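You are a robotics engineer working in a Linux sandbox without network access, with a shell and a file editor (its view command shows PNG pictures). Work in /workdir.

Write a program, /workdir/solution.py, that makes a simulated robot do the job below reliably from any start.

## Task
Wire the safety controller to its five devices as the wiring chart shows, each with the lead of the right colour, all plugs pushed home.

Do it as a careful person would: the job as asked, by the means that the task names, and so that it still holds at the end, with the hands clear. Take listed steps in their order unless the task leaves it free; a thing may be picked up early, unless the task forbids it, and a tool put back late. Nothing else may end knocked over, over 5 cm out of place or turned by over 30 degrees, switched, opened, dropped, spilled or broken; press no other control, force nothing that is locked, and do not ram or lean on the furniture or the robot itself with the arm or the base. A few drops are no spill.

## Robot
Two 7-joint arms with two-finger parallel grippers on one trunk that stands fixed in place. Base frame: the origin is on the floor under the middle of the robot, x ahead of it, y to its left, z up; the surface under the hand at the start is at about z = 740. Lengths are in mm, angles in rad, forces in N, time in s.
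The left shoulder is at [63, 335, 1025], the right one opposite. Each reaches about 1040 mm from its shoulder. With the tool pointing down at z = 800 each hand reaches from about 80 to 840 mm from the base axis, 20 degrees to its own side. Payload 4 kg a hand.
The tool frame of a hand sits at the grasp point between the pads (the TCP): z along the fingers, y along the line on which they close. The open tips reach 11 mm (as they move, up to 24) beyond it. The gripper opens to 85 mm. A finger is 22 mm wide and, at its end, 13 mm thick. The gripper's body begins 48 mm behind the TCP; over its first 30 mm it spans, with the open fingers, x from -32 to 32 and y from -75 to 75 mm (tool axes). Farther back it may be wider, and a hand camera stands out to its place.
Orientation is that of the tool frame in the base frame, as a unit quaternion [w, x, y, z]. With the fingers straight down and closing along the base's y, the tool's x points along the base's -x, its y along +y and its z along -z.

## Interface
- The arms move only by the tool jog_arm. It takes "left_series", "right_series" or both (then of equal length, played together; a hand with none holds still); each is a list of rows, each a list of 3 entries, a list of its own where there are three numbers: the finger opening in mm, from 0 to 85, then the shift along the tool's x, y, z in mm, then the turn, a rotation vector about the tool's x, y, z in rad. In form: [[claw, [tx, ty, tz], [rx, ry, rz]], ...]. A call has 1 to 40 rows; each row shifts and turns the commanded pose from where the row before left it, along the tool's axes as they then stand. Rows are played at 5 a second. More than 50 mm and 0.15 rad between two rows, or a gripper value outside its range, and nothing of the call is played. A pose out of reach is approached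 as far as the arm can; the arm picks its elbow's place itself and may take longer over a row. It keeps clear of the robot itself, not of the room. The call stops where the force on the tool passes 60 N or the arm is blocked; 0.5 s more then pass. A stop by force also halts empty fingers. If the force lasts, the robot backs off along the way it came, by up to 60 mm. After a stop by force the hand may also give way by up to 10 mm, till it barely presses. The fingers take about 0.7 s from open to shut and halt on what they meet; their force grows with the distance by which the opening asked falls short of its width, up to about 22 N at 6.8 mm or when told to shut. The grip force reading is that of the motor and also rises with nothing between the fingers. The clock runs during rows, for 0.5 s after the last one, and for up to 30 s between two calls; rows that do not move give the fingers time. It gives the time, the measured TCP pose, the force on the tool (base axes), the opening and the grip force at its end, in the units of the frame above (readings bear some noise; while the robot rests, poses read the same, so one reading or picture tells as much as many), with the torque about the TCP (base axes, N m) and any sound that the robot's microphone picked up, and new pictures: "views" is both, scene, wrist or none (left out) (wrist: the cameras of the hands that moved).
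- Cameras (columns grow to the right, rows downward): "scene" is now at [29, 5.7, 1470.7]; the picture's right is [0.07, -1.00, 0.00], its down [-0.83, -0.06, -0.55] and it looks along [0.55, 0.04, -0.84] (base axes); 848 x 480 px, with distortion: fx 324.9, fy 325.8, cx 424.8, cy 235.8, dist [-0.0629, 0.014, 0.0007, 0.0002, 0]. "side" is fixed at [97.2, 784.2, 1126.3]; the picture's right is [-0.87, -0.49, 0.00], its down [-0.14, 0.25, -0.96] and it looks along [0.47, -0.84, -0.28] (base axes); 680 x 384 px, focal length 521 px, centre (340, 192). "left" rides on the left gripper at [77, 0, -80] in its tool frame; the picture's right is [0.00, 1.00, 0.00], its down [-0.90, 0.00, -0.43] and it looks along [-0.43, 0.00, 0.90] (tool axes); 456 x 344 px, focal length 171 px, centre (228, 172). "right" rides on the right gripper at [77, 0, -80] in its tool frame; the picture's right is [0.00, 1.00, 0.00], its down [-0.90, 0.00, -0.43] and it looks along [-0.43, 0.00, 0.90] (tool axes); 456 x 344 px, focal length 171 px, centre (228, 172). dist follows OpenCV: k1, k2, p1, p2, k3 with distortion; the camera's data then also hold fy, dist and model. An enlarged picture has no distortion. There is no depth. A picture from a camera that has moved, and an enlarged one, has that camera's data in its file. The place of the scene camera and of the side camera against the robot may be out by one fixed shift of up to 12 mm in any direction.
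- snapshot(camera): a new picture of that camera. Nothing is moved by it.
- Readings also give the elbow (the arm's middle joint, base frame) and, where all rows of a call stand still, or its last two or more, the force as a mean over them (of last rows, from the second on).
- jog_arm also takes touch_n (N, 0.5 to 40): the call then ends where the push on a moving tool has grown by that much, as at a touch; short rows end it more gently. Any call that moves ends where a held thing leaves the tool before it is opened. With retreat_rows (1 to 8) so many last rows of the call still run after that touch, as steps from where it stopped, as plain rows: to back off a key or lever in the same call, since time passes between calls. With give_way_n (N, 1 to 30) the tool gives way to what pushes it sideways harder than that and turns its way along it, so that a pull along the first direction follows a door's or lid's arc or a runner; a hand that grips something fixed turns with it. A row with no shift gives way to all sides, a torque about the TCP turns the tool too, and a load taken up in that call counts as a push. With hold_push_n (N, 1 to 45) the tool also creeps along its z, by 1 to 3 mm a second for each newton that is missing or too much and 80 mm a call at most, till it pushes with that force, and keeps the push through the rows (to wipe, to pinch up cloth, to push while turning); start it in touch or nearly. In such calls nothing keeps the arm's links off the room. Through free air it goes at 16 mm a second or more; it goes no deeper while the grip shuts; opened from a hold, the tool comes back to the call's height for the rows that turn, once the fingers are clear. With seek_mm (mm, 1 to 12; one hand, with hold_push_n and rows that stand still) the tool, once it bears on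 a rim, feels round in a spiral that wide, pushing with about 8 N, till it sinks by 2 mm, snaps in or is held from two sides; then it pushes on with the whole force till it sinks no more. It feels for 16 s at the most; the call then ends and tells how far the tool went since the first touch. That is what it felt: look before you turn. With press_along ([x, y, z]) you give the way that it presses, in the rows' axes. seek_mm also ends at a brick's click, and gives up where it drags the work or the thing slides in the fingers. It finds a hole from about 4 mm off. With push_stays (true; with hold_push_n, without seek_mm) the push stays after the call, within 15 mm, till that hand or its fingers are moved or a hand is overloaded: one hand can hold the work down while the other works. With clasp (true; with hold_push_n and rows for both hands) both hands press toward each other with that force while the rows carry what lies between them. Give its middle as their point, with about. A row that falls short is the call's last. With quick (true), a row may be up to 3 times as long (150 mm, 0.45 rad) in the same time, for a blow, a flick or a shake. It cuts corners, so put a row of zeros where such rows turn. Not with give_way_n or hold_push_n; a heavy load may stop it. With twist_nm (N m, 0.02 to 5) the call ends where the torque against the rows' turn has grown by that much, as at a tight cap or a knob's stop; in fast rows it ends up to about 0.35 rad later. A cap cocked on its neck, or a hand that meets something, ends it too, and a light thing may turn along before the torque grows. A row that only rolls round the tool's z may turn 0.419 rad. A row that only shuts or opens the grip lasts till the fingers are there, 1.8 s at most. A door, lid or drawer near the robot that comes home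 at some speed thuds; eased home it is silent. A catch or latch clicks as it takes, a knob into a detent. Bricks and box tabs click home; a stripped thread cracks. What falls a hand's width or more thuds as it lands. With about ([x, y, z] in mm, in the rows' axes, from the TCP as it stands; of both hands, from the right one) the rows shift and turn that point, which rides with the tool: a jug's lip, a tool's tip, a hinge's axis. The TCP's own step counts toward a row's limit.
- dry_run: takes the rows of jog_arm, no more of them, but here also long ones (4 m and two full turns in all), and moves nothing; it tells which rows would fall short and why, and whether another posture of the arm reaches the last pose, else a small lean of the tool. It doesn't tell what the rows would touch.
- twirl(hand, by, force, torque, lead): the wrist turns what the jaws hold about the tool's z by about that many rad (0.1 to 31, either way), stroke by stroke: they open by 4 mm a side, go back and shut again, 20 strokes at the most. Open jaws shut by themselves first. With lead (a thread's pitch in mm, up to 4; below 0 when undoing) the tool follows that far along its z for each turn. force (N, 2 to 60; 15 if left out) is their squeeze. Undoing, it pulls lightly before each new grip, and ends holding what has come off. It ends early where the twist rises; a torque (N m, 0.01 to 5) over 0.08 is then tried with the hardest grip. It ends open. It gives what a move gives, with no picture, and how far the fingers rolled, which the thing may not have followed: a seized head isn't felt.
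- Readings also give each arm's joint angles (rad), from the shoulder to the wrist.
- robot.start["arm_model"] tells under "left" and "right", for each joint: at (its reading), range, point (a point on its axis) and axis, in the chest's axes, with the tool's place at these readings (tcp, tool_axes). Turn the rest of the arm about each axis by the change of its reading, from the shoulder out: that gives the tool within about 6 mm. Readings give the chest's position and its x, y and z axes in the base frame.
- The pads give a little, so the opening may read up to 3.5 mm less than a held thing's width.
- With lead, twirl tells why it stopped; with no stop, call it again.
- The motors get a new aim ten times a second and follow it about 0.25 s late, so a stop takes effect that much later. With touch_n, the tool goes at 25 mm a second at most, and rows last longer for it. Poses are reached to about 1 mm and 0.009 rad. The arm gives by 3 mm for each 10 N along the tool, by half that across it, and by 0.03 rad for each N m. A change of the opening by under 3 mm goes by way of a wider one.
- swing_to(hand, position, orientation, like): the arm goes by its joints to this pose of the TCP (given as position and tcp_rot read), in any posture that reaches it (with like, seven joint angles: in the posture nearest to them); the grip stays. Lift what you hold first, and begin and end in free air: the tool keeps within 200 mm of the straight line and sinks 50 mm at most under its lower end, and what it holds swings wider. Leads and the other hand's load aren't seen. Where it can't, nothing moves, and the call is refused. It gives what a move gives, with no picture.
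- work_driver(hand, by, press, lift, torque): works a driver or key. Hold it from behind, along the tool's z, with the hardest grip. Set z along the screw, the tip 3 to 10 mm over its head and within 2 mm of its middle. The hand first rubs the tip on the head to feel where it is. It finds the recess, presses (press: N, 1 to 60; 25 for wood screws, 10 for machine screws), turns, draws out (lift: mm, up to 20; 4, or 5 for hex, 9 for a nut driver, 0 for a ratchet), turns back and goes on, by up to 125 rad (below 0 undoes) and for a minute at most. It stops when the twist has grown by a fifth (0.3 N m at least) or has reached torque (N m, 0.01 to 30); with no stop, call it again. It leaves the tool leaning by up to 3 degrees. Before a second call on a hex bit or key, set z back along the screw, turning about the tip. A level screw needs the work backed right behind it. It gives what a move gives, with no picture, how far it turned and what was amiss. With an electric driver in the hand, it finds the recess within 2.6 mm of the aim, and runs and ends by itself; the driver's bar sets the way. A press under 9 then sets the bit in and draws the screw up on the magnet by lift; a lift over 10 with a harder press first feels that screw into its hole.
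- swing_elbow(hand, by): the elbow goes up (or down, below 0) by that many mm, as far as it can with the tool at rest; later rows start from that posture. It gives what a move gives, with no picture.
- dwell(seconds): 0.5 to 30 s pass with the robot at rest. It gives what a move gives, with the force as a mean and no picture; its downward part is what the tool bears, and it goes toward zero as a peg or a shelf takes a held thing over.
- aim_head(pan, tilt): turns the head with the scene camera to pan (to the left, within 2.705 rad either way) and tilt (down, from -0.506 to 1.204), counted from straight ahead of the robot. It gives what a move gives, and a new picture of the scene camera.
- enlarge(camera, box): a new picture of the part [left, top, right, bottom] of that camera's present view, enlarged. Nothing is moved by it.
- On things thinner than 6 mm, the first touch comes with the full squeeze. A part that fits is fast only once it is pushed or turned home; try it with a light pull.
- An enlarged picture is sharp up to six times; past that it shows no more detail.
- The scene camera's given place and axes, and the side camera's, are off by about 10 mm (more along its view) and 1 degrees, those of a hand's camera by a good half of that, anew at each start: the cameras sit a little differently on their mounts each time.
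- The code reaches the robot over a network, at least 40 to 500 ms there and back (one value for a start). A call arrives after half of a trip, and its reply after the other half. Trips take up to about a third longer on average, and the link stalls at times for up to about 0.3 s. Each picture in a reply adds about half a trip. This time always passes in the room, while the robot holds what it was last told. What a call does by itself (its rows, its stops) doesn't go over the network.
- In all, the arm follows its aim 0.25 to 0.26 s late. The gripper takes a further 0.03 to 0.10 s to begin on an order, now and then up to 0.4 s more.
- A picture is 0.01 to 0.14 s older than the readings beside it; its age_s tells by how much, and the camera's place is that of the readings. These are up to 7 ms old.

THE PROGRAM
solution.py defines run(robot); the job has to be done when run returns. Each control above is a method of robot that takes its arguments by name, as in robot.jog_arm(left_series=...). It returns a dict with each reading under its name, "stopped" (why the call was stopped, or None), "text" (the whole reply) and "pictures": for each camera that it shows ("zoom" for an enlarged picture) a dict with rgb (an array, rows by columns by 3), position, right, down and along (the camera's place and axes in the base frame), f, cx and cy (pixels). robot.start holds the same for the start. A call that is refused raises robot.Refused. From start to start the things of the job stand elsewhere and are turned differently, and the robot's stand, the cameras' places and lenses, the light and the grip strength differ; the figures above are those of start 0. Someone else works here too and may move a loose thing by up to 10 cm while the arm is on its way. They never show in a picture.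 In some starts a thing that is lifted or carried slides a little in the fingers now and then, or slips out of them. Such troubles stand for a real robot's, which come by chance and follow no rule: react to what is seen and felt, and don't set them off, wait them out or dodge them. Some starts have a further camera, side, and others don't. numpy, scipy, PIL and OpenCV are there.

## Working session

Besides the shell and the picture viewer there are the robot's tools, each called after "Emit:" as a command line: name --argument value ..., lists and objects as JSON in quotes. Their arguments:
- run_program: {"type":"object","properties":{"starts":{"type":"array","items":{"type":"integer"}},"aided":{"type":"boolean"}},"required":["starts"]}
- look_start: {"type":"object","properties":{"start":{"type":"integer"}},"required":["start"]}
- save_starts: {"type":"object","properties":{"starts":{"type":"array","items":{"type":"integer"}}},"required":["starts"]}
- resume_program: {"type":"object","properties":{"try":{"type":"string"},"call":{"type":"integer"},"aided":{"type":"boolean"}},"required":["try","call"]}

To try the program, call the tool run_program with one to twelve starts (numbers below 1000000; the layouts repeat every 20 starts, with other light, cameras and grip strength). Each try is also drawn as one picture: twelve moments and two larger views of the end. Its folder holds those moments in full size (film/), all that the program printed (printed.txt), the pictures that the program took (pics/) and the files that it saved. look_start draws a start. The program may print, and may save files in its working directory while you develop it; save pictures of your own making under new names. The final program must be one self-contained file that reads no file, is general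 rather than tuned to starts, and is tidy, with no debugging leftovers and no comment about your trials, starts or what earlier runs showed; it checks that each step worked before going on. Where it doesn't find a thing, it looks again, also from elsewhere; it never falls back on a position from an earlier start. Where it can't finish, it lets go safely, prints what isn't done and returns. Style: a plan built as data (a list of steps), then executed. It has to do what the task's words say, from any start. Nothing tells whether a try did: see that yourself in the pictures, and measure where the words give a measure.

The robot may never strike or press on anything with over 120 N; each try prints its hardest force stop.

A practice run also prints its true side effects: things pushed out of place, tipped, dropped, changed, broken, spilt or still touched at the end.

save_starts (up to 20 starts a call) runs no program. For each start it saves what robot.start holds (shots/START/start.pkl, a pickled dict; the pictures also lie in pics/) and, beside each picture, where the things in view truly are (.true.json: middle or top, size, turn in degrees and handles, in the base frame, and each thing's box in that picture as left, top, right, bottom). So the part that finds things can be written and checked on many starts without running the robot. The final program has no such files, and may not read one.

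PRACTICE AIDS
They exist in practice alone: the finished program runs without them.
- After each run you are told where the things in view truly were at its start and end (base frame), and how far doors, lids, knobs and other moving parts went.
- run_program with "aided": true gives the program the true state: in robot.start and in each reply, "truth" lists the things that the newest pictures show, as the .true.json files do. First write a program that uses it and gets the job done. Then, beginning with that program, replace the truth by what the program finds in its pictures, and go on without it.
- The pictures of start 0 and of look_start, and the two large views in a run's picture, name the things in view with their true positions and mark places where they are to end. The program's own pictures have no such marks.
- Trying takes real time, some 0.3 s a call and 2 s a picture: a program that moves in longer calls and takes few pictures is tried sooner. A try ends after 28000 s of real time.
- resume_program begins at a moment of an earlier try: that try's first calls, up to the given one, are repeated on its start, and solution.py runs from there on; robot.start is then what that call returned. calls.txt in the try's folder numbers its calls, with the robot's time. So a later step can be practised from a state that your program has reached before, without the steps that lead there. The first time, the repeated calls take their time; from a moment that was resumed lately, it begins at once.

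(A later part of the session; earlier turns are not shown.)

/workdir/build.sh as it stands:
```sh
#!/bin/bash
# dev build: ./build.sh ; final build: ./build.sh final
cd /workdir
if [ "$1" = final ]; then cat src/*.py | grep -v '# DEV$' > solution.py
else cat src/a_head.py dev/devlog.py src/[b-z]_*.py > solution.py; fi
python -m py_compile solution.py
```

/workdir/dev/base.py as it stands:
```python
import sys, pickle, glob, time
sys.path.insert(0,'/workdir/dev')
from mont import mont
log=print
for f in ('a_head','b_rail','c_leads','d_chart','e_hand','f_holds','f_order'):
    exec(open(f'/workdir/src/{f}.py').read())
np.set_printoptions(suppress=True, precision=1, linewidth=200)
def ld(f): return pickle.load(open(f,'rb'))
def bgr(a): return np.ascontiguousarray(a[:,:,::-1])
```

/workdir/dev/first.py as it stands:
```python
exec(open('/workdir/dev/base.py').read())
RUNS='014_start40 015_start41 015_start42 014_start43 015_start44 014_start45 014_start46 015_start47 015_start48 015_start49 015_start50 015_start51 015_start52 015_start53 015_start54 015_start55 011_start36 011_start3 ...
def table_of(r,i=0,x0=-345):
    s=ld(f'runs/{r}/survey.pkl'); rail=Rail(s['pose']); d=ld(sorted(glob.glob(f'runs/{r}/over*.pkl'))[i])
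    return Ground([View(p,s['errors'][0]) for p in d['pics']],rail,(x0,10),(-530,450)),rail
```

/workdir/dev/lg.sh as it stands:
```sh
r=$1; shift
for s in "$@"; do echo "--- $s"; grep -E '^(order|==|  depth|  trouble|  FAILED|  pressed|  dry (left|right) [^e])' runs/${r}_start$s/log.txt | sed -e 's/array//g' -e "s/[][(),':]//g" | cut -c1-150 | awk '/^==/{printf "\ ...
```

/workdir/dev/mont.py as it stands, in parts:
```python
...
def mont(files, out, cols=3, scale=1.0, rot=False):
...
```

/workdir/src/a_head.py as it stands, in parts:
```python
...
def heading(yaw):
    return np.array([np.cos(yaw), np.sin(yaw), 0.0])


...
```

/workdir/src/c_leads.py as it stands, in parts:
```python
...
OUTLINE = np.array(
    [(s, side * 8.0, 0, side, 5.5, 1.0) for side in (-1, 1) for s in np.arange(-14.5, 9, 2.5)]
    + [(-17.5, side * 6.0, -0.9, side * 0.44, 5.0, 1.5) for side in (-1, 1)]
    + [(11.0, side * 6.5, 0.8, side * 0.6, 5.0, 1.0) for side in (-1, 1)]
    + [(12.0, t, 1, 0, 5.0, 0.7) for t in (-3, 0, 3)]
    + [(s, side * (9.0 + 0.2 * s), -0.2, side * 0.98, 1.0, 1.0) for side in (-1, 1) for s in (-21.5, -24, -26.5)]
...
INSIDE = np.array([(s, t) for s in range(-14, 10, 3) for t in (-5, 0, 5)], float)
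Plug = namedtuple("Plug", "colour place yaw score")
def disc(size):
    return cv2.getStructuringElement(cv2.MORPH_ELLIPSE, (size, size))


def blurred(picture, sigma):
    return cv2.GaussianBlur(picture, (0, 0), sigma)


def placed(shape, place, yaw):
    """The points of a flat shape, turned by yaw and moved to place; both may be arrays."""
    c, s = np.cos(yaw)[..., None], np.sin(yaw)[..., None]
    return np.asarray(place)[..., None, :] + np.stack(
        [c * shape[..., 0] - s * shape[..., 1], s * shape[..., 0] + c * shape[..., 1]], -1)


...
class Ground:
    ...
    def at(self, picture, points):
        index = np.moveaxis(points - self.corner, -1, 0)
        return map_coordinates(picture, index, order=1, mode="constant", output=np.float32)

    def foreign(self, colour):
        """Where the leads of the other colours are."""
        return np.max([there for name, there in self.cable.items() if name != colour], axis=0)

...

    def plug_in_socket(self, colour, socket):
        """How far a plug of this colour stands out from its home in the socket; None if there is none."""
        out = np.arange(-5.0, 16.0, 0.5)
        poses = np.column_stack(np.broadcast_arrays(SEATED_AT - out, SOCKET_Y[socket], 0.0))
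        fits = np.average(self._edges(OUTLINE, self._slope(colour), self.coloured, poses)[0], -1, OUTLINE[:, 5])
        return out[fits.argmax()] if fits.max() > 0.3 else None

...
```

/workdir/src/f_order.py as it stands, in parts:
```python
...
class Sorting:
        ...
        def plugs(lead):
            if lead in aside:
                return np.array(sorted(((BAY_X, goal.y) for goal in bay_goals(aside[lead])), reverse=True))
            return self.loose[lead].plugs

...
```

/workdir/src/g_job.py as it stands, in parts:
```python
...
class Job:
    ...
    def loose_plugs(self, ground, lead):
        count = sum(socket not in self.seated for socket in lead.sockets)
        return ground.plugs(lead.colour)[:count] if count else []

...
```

```bash
cd /workdir; cp -r src src_020; bash dev/lg.sh 020 62 71 65; cat dev/ov.py
```

```text
--- 62
 |order aside {white -430}
== white None -65. -172. 0.11 Carry r 0.1 plug 1.5 h160 | dry right right hand would fall short row 5 row 5 joint 7 at its end 1 is at the shoulder; short by 11.0 mm and 0.0 rad; another posture of the arm | dry right right hand w
== white None -138. -232. 0.94 Shift r 17.7 cable92 0.5 -30. -20. 0.00
== white None -157. -263. 0.71 Carry r 4.4 plug 6.5 h160 |order b7 b5 r2 r1 y0 y3 g4 g8 w6 w9
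== blue 7 -107. 38. 0.36 Carry r 0.0 plug 1.5 h120 | depth 18.3 0.7 0.8 True
== blue 5 -125. 93. 0.95 Carry l 0.2 plug 1.5 h160 | depth 17. 0.1 1.4 True
== red 2 -159. 151. -0.30 Carry l 0.0 plug 1.5 h120 | depth 18.4 1.2 0.4 True
== red 1 -129. 216. 0.71 Carry l 0.0 plug 1.5 h160 | depth 17.2 -0.3 1.1 True
== yellow 0 -135. -12. 0.22 Carry l 0.0 plug 1.5 h120 via309 | depth 17.6 1.3 1. True
== yellow 3 -126. -22. -1.20 Carry r 1.3 plug 1.5 h160 0. 20. 0.00 | depth 19.1 -0.1 0.7 True
== green 4 -133. -292. 0.54 Carry r 0.4 plug 1.5 h120 | depth 17.8 0.6 1.6 True
== green 8 -102. -289. -1.12 Carry r 0.1 plug 1.5 h160 | depth 19.6 0.2 1.2 True
== white 6 -116. -429. -0.07 Carry r 0.1 plug 1.5 h120 | depth 18.3 0.4 1.5 True
== white 9 -129. -376. -1.26 Carry r 0.1 plug 1.5 h160 | depth 18.5 -0. 1.1 True |order 

r1:0.0 r2:0.0 y0:0.0 y3:0.5 g4:0.0 g8:0.0 b5:-0.5 b7:0.0 w6:-1.0 w9:-1.5 
 10 heard: snap' 
--- 71
 |order aside {red 310 white -395}
== red None -161. 195. -0.27 Carry l 0.0 plug 1.5 h160 
== red None -169. 128. -0.87 Carry l 0.5 plug 6.5 h160 
== white None -127. -185. 0.12 Carry r 0.1 plug 1.5 h160 
== white None -154. -187. 1.03 Carry r 1.1 plug 1.5 h160 |order b7 b5 y0 y3 g4 g8 w9 w6 r2 r1
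== blue 7 -56. 73. -0.13 Carry r 0.0 plug 1.5 h120 | depth 19.3 -0.1 1.7 True
== blue 5 -48. 124. 0.86 Shift l 5.4 cable62 0.5 -60. -70. 0.00
== blue 5 -107. 53. 0.92 Carry l 0.0 plug 1.5 h160 | depth 15.2 0.9 1.8 False | depth 16.2 0.9 1.3 True
== yellow 0 -111. -34. -0.48 Shift l 3.6 cable42 0.5 0. 40. 0.00
== yellow 0 -111. 6. -0.49 Carry l 0.1 plug 1.5 h120 via309 | depth 17.6 -0.5 1. True
== yellow 3 -143. 8. -1.31 Carry r 0.1 plug 1.5 h160 | depth 15.1 0.1 0.5 True
== green 4 -68. -243. -0.09 Carry r 0.0 plug 1.5 h120 | depth 18.5 0. 1.4 True
== green 8 -74. -293. -1.00 Shift r 3.6 cable43 0.5 -40. 0. 0.00
== green 8 -116. -290. -1.18 Carry r 0.1 plug 1.5 h160 | depth 16.5 -0.2 0.8 True
== white 9 -116. -395. 0.03 Carry r 0.1 plug 1.5 h120 | depth 20.3 -0.6 1.5 True
== white 6 -114. -457. -0.53 Carry r 0.0 plug 1.5 h160 | depth 17.9 0. 1.2 True
== red 2 -114. 310. 0.02 Carry l 0.0 plug 1.5 h120 | depth 17.2 -0.8 1.3 True
== red 1 -116. 364. 1.15 Carry l 0.1 plug 1.5 h160 | depth 17.9 -0.3 1.1 True |order 

r1:0.0 r2:0.0 y0:0.0 y3:0.5 g4:1.0 g8:0.5 b5:1.5 b7:1.0 w6:-1.5 w9:0.0 
 10 heard: snap' 
--- 65
 |order aside {white -395}
== white None -54. -187. 0.03 Carry r 0.2 plug 1.5 h160 
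== white None -100. -197. 0.97 Shift r 15.1 cable102 0.5 -10. 30. 0.00 | trouble the fingers closed to 0.0 mm
== white None -97. -197. 0.82 Carry r 0.8 plug 1.5 h160 |order b7 b5 r2 r1 y0 y3 g4 g8 w6 w9
== blue 7 -119. 31. 0.34 Carry r 0.0 plug 1.5 h120 | depth 18.3 -0. 1.2 True
== blue 5 -158. 103. 0.90 Carry l 0.0 plug 1.5 h160 | depth 16.4 -0. 0.8 True
== red 2 -68. 187. -0.07 Carry l 0.0 plug 1.5 h120 | depth 17.7 -0.3 1.1 True
== red 1 -61. 244. 0.49 Carry l 0.0 plug 1.5 h160 | depth 17.2 -0.2 1.5 True
== yellow 0 -93. -26. 0.33 Shift l 15.1 cable140 0.5 0. 30. 0.00
== yellow 0 -92. -28. 0.09 Shift l 20.8 cable132 0.5 -10. 50. 0.00
== yellow 0 -116. -46. -0.42 Shift l 14.1 cable82 0.5 -50. 80. 0.00
== yellow 0 -161. 48. -0.25 Carry l 0.0 plug 6.5 h120 via309 | depth 17.7 -0.2 1.8 True
== yellow 3 -141. -24. -1.28 Carry r 1.3 plug 1.5 h160 -10. 20. 0.00 | depth 18.9 0.5 1.5 True
== green 4 -194. -222. -0.07 Carry r 0.0 plug 1.5 h120 | depth 18.5 0.4 1. True
== green 8 -212. -298. -1.58 Carry r 0.5 plug 1.5 h160 | depth 17.7 0.1 0.8 True
== white 6 -114. -394. 0.02 Carry r 0.2 plug 1.5 h120 | depth 18.5 0.4 1.2 True
== white 9 -124. -373. -1.17 Carry r 0.1 plug 1.5 h160 | depth 19.2 -0. 1.2 True |order 

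r1:0.0 r2:0.5 y0:0.5 y3:None g4:0.5 g8:0.5 b5:1.0 b7:0.5 w6:0.0 w9:None 
 10 heard: snap' 
exec(open('/workdir/dev/base.py').read())
def ortho(r,f,step=1.5):
    s=ld(f'runs/{r}/survey.pkl'); rail=Rail(s['pose']); d=ld(f)
    xs=np.arange(45,-360,-step); ys=np.arange(380,-440,-step)
    Y,X=np.meshgrid(ys,xs); G=rail.point(X,Y,-42.)
    vs=[View(p,s['errors'][0]) for p in d['pics']]
    im=bgr(np.where((Y>-30)[...,None],vs[0].sample(G),vs[-1].sample(G)))
    cv2.putText(im,r[4:]+' '+f[-6:-4],(3,im.shape[0]-5),0,0.5,(0,255,255),1)
    return im
if __name__=='__main__':
    ims=[]
    for r in sys.argv[1:]:
        r,*sel=r.split(':')
        fs=sorted(glob.glob(f'runs/{r}/over*.pkl'))
        if sel: fs=[fs[int(i)] for i in sel[0].split(',')]
        ims+=[ortho(r,f) for f in fs]
    mont(ims,"v/b.png",3)
```

```bash
cd /workdir; sed -i 's/ys=np.arange(380,-440,-step)/ys=np.arange(430,-530,-step)/; s/step=1.5/step=1.8/' dev/ov.py; python dev/ov.py 020_start71:2,4,5,7,13,-1 020_start65:2,4,6,9,10,-1
```

```text
(no output)
```

View /workdir/v/b.png

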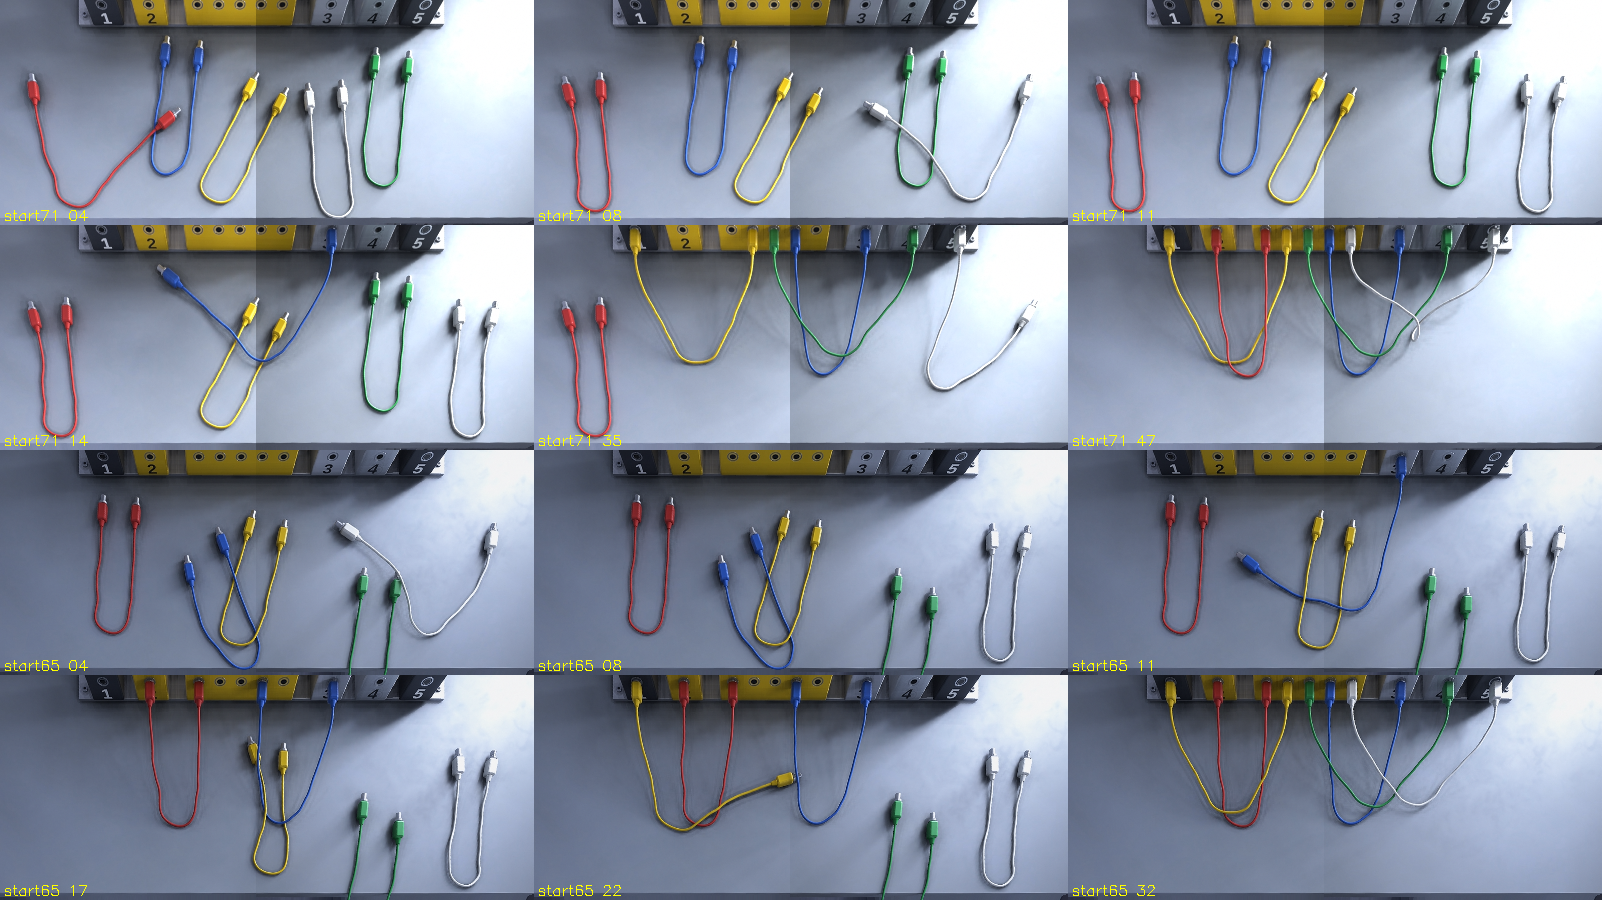

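```bash
cd /workdir; cat > dev/t17.py <<'E'
exec(open('/workdir/dev/first.py').read())
ims=[]
for a in sys.argv[1:]:
    r,i=a.split(':'); g,rail=table_of(r,int(i))
    ps=g.plugs('white'); print(a,[(p.place.round(),round(p.yaw,2),round(p.score,2)) for p in ps[:5]])
    sl=(slice(None),slice(0,330))
    ims+=[cv2.resize(x[sl][::-1,::-1],None,fx=1.2,fy=1.2) for x in (bgr(np.clip(g.rgb,0,255).astype(np.uint8)),cv2.cvtColor((g.share['white']*255).astype(np.uint8),cv2.COLOR_GRAY2BGR),cv2.cvtColor((g.cable['white']*255).astype(np.uint8),cv2.COLOR_GRAY2BGR))]
mont(ims,'v/a.png',3)
E
python dev/t17.py 020_start71:5 020_start62:3; grep -A3 'order \[' runs/020_start71/log.txt | head; grep look runs/020_start71/log.txt | cut -c1-250 | tail -5
```

```text
020_start71:5 [(array([-30., 132.]), np.float64(0.07), np.float64(0.33)), (array([-32.,  73.]), np.float64(0.15), np.float64(0.32)), (array([ -45., -292.]), np.float64(-0.65), np.float64(0.27))]
020_start62:3 [(array([-111., -495.]), np.float64(-0.32), np.float64(0.48)), (array([-110., -436.]), np.float64(-0.12), np.float64(0.31)), (array([-130., -304.]), np.float64(0.38), np.float64(0.23))]
order ['b7', 'b5', 'y0', 'y3', 'g4', 'g8', 'w9', 'w6', 'r2', 'r1']
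  kept over012
      right t 288.5 p [606.9  55.1 952.7] F [0.6, 0.2, 0.4] w 0.1 None [] 
  kept near013
--
order []
  look right [ -90. -270.] 0.0 []
  look right [ -90. -430.] 0.0 [(array([-114.5, -457.1]), np.float64(-0.53), np.float64(0.85))]
  look right [-114.5 -457.1] 0.0 [(array([-114. , -457.1]), np.float64(-0.53), np.float64(0.81))]
  look left [-113.5  310.2] 0.0 [(array([-121.4,  369.1]), np.float64(0.23), np.float64(0.96)), (array([-114.5,  310. ]), np.float64(0.02), np.float64(0.96))]
  look left [-115.3  364.7] 0.0 [(array([-116.3,  364.2]), np.float64(1.15), np.float64(0.97))]
```

View /workdir/v/a.png

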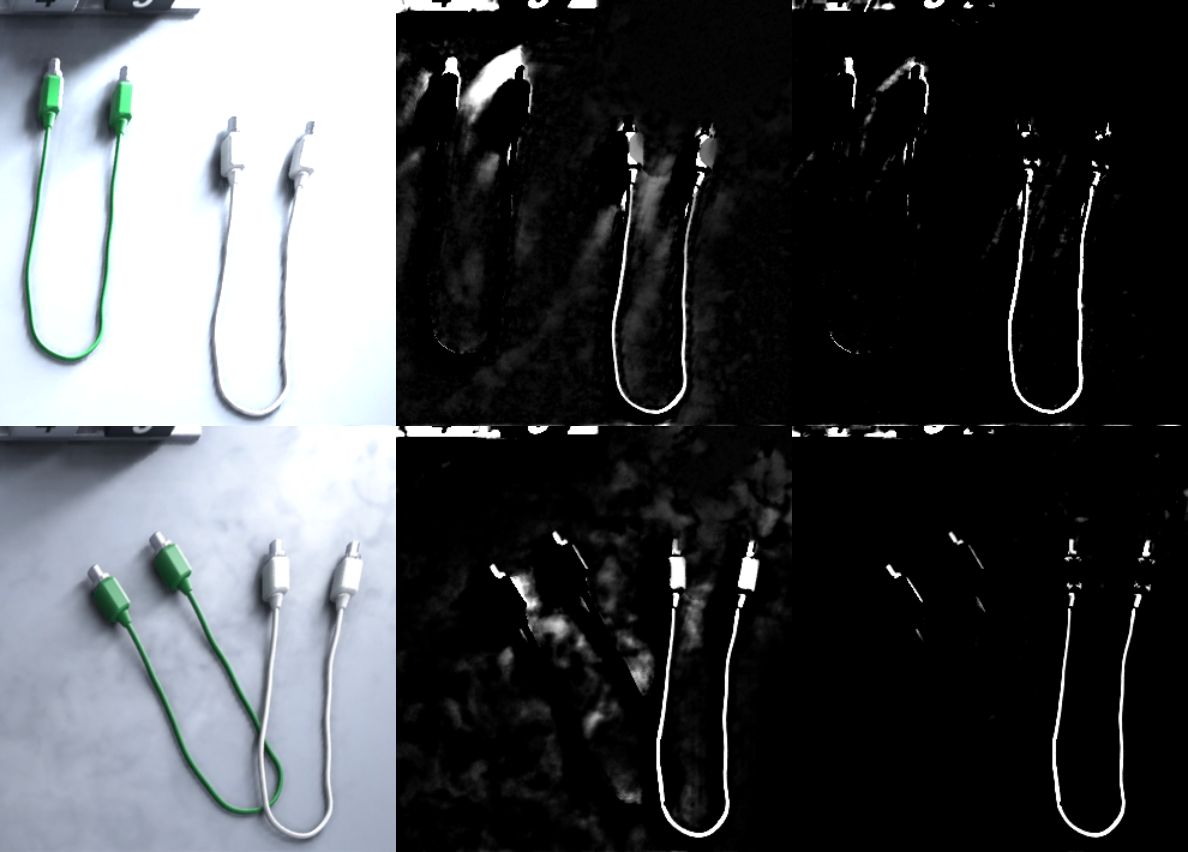

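```bash
cd /workdir; ls runs/020_start71 | grep -v -E 'near|over'; python - <<'E'
s=open('src/c_leads.py').read()
s=s.replace('''    def plug_in_socket(self''','''    def cable_ends(self, colour):
        """Rough places of plugs, going only by where a long stretch of cable ends in the open."""
        _, labels, stats, _ = cv2.connectedComponentsWithStats((self.cable[colour] > 0.5).astype(np.uint8))
        long = ((np.hypot(stats[:, 2], stats[:, 3]) > 70)[labels] & (labels > 0)).astype(np.float32)
        outward = -np.array(np.gradient(np.log(blurred(long, 8.0) + 1e-3)))
        tips = np.hypot(*outward) * long
        covers, edges = cv2.dilate(self.foreign(colour), disc(5)), np.hypot(*self.relief)
        for i, j in np.argwhere((tips > 0.07) & (tips >= cv2.dilate(tips, disc(31)))):
            yaw = np.arctan2(outward[1, i, j], outward[0, i, j])
            place = self.corner + (i, j) + 18 * heading(yaw)[:2]
            body = placed(INSIDE, place, yaw)
            if -320 < place[0] < -25 and self.at(covers, body).mean() < 0.1 and self.at(long, body).mean() < 0.1:
                yield Plug(colour, place, yaw, 0.5 * self.at(edges, placed(OUTLINE, place, yaw)).mean() ** 0.5)

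    def likely_plugs(self, colour):
        """Like plugs, but also where glare hides a plug's outline."""
        kept = []
        for plug in sorted([*self.plugs(colour), *self.cable_ends(colour)], key=lambda plug: -plug.score):
            if all(np.linalg.norm(plug.place - other.place) > (14 if plug.score > 0.5 else 30) for other in kept):
                kept.append(plug)
        return kept

    def plug_in_socket(self''')
open('src/c_leads.py','w').write(s)
E
cat > dev/t18.py <<'E'
exec(open('/workdir/dev/first.py').read())
from multiprocessing import Pool
def one(a):
    r,i=a
    g,rail=table_of(r,i)
    ps=g.plugs('white'); es=list(g.cable_ends('white'))
    im=bgr(np.clip(g.rgb,0,255).astype(np.uint8))
    for p in ps[:3]:
        c=(p.place-g.corner)[::-1].astype(int); cv2.circle(im,tuple(map(int,c)),14,(0,0,255) if p.score>0.5 else (0,140,255),1)
    for p in es:
        c=(p.place-g.corner)[::-1].astype(int); cv2.circle(im,tuple(map(int,c)),20,(255,0,255),2)
    im=np.ascontiguousarray(im[::-1,::-1][:,330:])
    cv2.putText(im,f'{r[4:]}:{i} '+' '.join('%.2f'%p.score for p in ps[:3])+' | '+' '.join('%.2f'%p.score for p in es),(3,im.shape[0]-5),0,0.7,(0,0,0),2)
    return cv2.resize(im,None,fx=0.5,fy=0.5,interpolation=cv2.INTER_AREA)
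jobs=[(r,0) for r in RUNS]+[('020_start71',i) for i in (3,4,5,12,13,14)]+[('020_start62',i) for i in (2,3,11,12,13)]+[('020_start65',i) for i in (2,4,12,13)]
with Pool(4) as P: mont(P.map(one,jobs),'v/a.png',5)
E
nproc; time python dev/t18.py
```

```text
calls.txt
film
film.png
log.txt
pics
printed.txt
solution.py
survey.pkl
2
real	0m21.477s
user	0m37.481s
sys	0m3.457s
```

View /workdir/v/a.png

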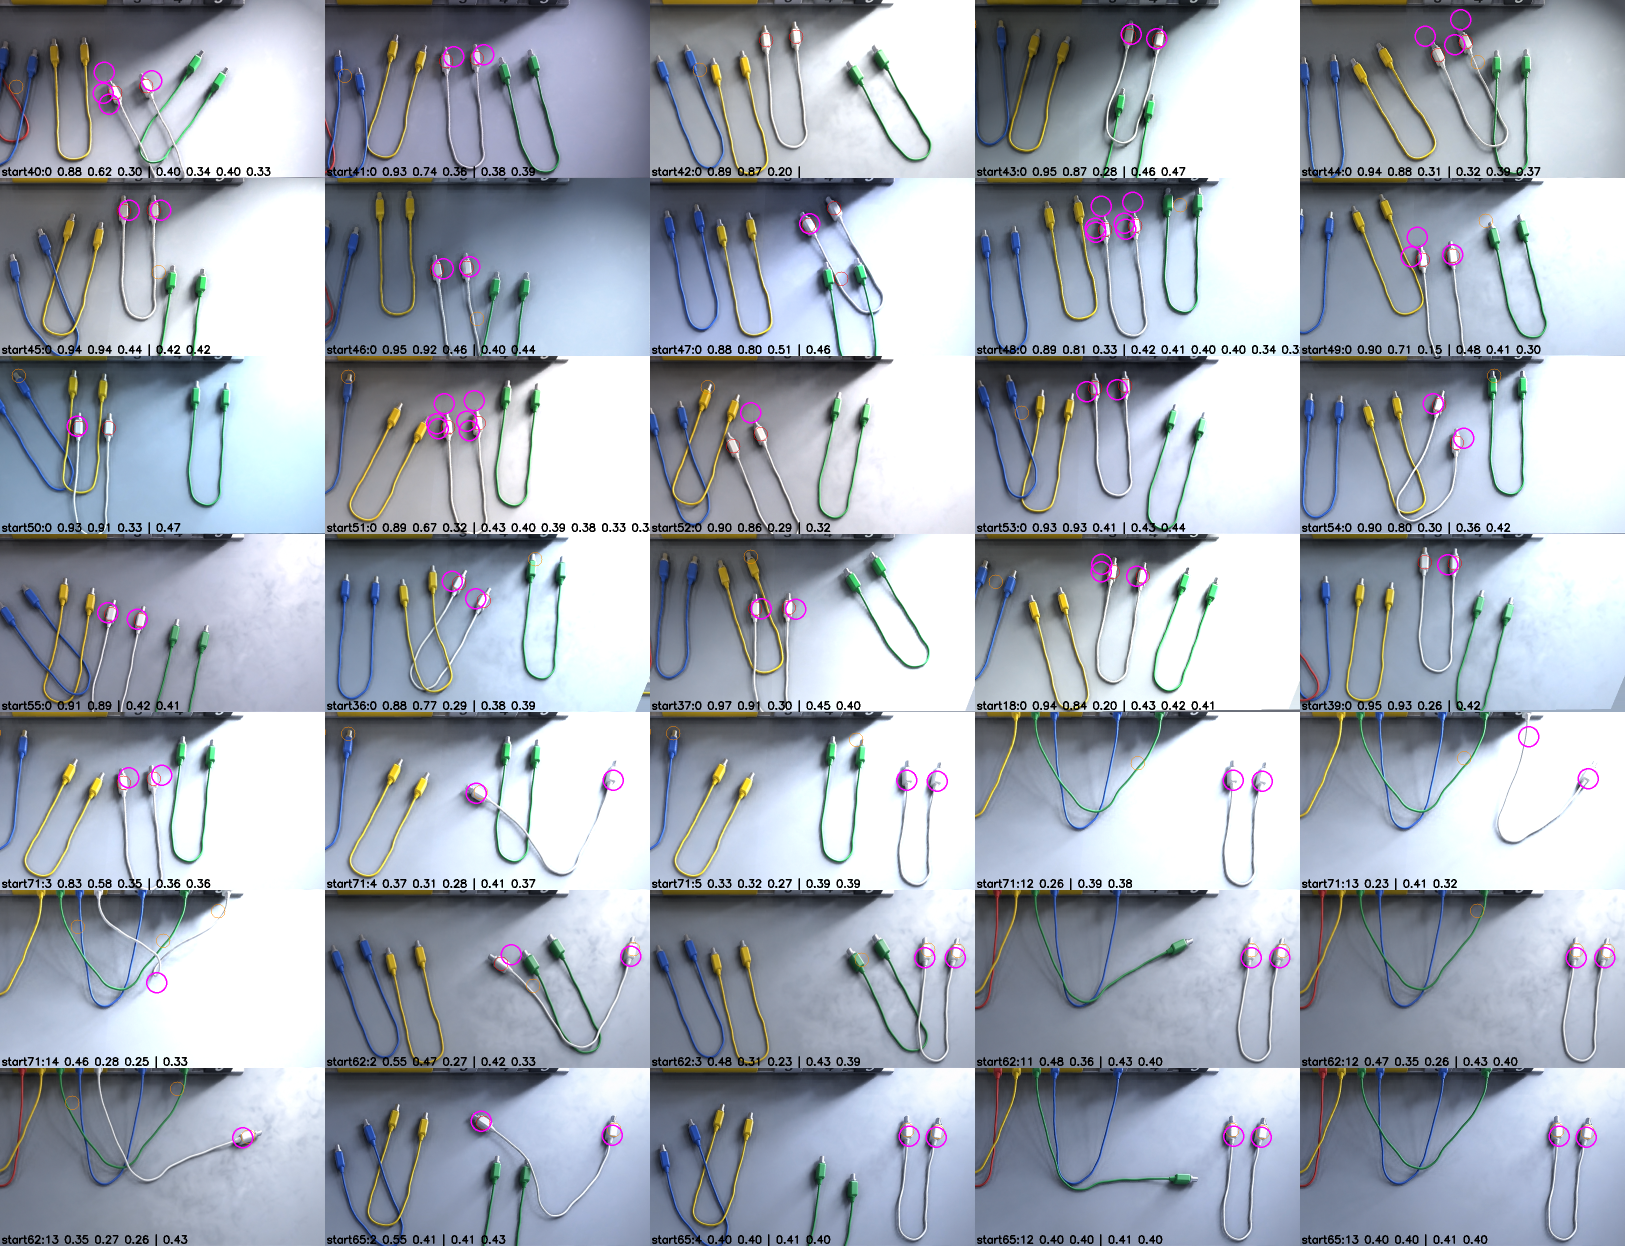

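```bash
cd /workdir; python - <<'E'
s=open('src/c_leads.py').read()
i=s.index('    def cable_ends'); j=s.index('    def plug_in_socket')
s=s[:i]+'''    def _white_ends(self):
        """Rough places of the white plugs, going only by where a long stretch of their cable ends in the open."""
        _, labels, stats, _ = cv2.connectedComponentsWithStats((self.cable["white"] > 0.5).astype(np.uint8))
        long = ((np.hypot(stats[:, 2], stats[:, 3]) > 70)[labels] & (labels > 0)).astype(np.float32)
        outward = -np.array(np.gradient(np.log(blurred(long, 8.0) + 1e-3)))
        tips, taken = np.hypot(*outward) * long, np.maximum(long, cv2.dilate(self.coloured, disc(5)))
        for i, j in np.argwhere((tips > 0.07) & (tips >= cv2.dilate(tips, disc(31)))):
            yaw = np.arctan2(outward[1, i, j], outward[0, i, j])
            place = self.corner + (i, j) + 20 * heading(yaw)[:2]
            if -320 < place[0] < -25 and self.at(taken, placed(INSIDE, place, yaw)).mean() < 0.1:
                yield Plug("white", place, yaw, self.at(np.hypot(*self.relief), placed(OUTLINE, place, yaw)).mean())

    def rough_plugs(self, colour):
        """The likely plugs of a colour, best first, with those whose outline is lost in glare."""
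        plugs = self.plugs(colour)
        kept = [plug for plug in plugs if plug.score > 0.55]
        ends = sorted(self._white_ends(), key=lambda plug: -plug.score) if colour == "white" else []
        for plug in ends + plugs[len(kept):]:
            if all(np.linalg.norm(plug.place - other.place) > (45 if ends else 0) for other in kept):
                kept.append(plug)
        return kept

'''+s[j:]
open('src/c_leads.py','w').write(s)
s=open('src/g_job.py').read()
s=s.replace("return ground.plugs(lead.colour)[:count]","return ground.rough_plugs(lead.colour)[:count]")
open('src/g_job.py','w').write(s)
E
cat > dev/t18.py <<'E'
exec(open('/workdir/dev/first.py').read())
jobs=[('015_start47',0),('015_start51',0)]+[('020_start71',i) for i in (3,4,5,12,13,14)]+[('020_start62',i) for i in (2,3,11,12,13)]+[('020_start65',i) for i in (2,4,12,13)]
for r,i in jobs:
    g,rail=table_of(r,i); print(r,i,[(p.place.round(),round(float(p.yaw),1),round(float(p.score),2)) for p in g.rough_plugs('white')[:2]])
E
python dev/t18.py | sed 's/array//g'; ./build.sh
```

```text
015_start47 0 [(([ -84., -198.]), 0.5, 0.88), (([ -51., -249.]), 0.5, 0.8)]
015_start51 0 [(([-133., -127.]), 0.1, 0.89), (([-125., -187.]), 0.1, 0.67)]
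020_start71 3 [(([-132., -127.]), 0.1, 0.83), (([-124., -187.]), 0.1, 0.58)]
020_start71 4 [(([-152., -181.]), 1.2, 0.68), (([-124., -457.]), -0.4, 0.55)]
020_start71 5 [(([-124., -393.]), 0.2, 0.63), (([-126., -455.]), -0.2, 0.62)]
020_start71 12 [(([-126., -454.]), -0.2, 0.62), (([-124., -397.]), 0.0, 0.59)]
020_start71 13 [(([-122., -457.]), -0.7, 0.65), (([ -38., -338.]), -0.3, 0.44)]
020_start71 14 [(([-177., -193.]), 2.8, 0.43), (([ -33., -317.]), -0.6, 0.46)]
020_start62 2 [(([-121., -491.]), -0.2, 0.73), (([-117., -253.]), -0.1, 0.41)]
020_start62 3 [(([-124., -490.]), -0.2, 0.75), (([-123., -429.]), 0.1, 0.62)]
020_start62 11 [(([-123., -490.]), -0.2, 0.75), (([-123., -433.]), -0.2, 0.62)]
020_start62 12 [(([-123., -490.]), -0.2, 0.74), (([-123., -433.]), -0.2, 0.63)]
020_start62 13 [(([-129., -368.]), -1.2, 0.74), (([ -32., -235.]), -0.3, 0.27)]
020_start65 2 [(([-100., -197.]), 1.0, 0.55), (([-122., -455.]), -0.2, 0.69)]
020_start65 4 [(([-126., -453.]), -0.2, 0.66), (([-124., -398.]), -0.1, 0.63)]
020_start65 12 [(([-126., -453.]), -0.2, 0.66), (([-124., -398.]), -0.1, 0.63)]
020_start65 13 [(([-126., -453.]), -0.2, 0.66), (([-124., -398.]), -0.1, 0.63)]
```

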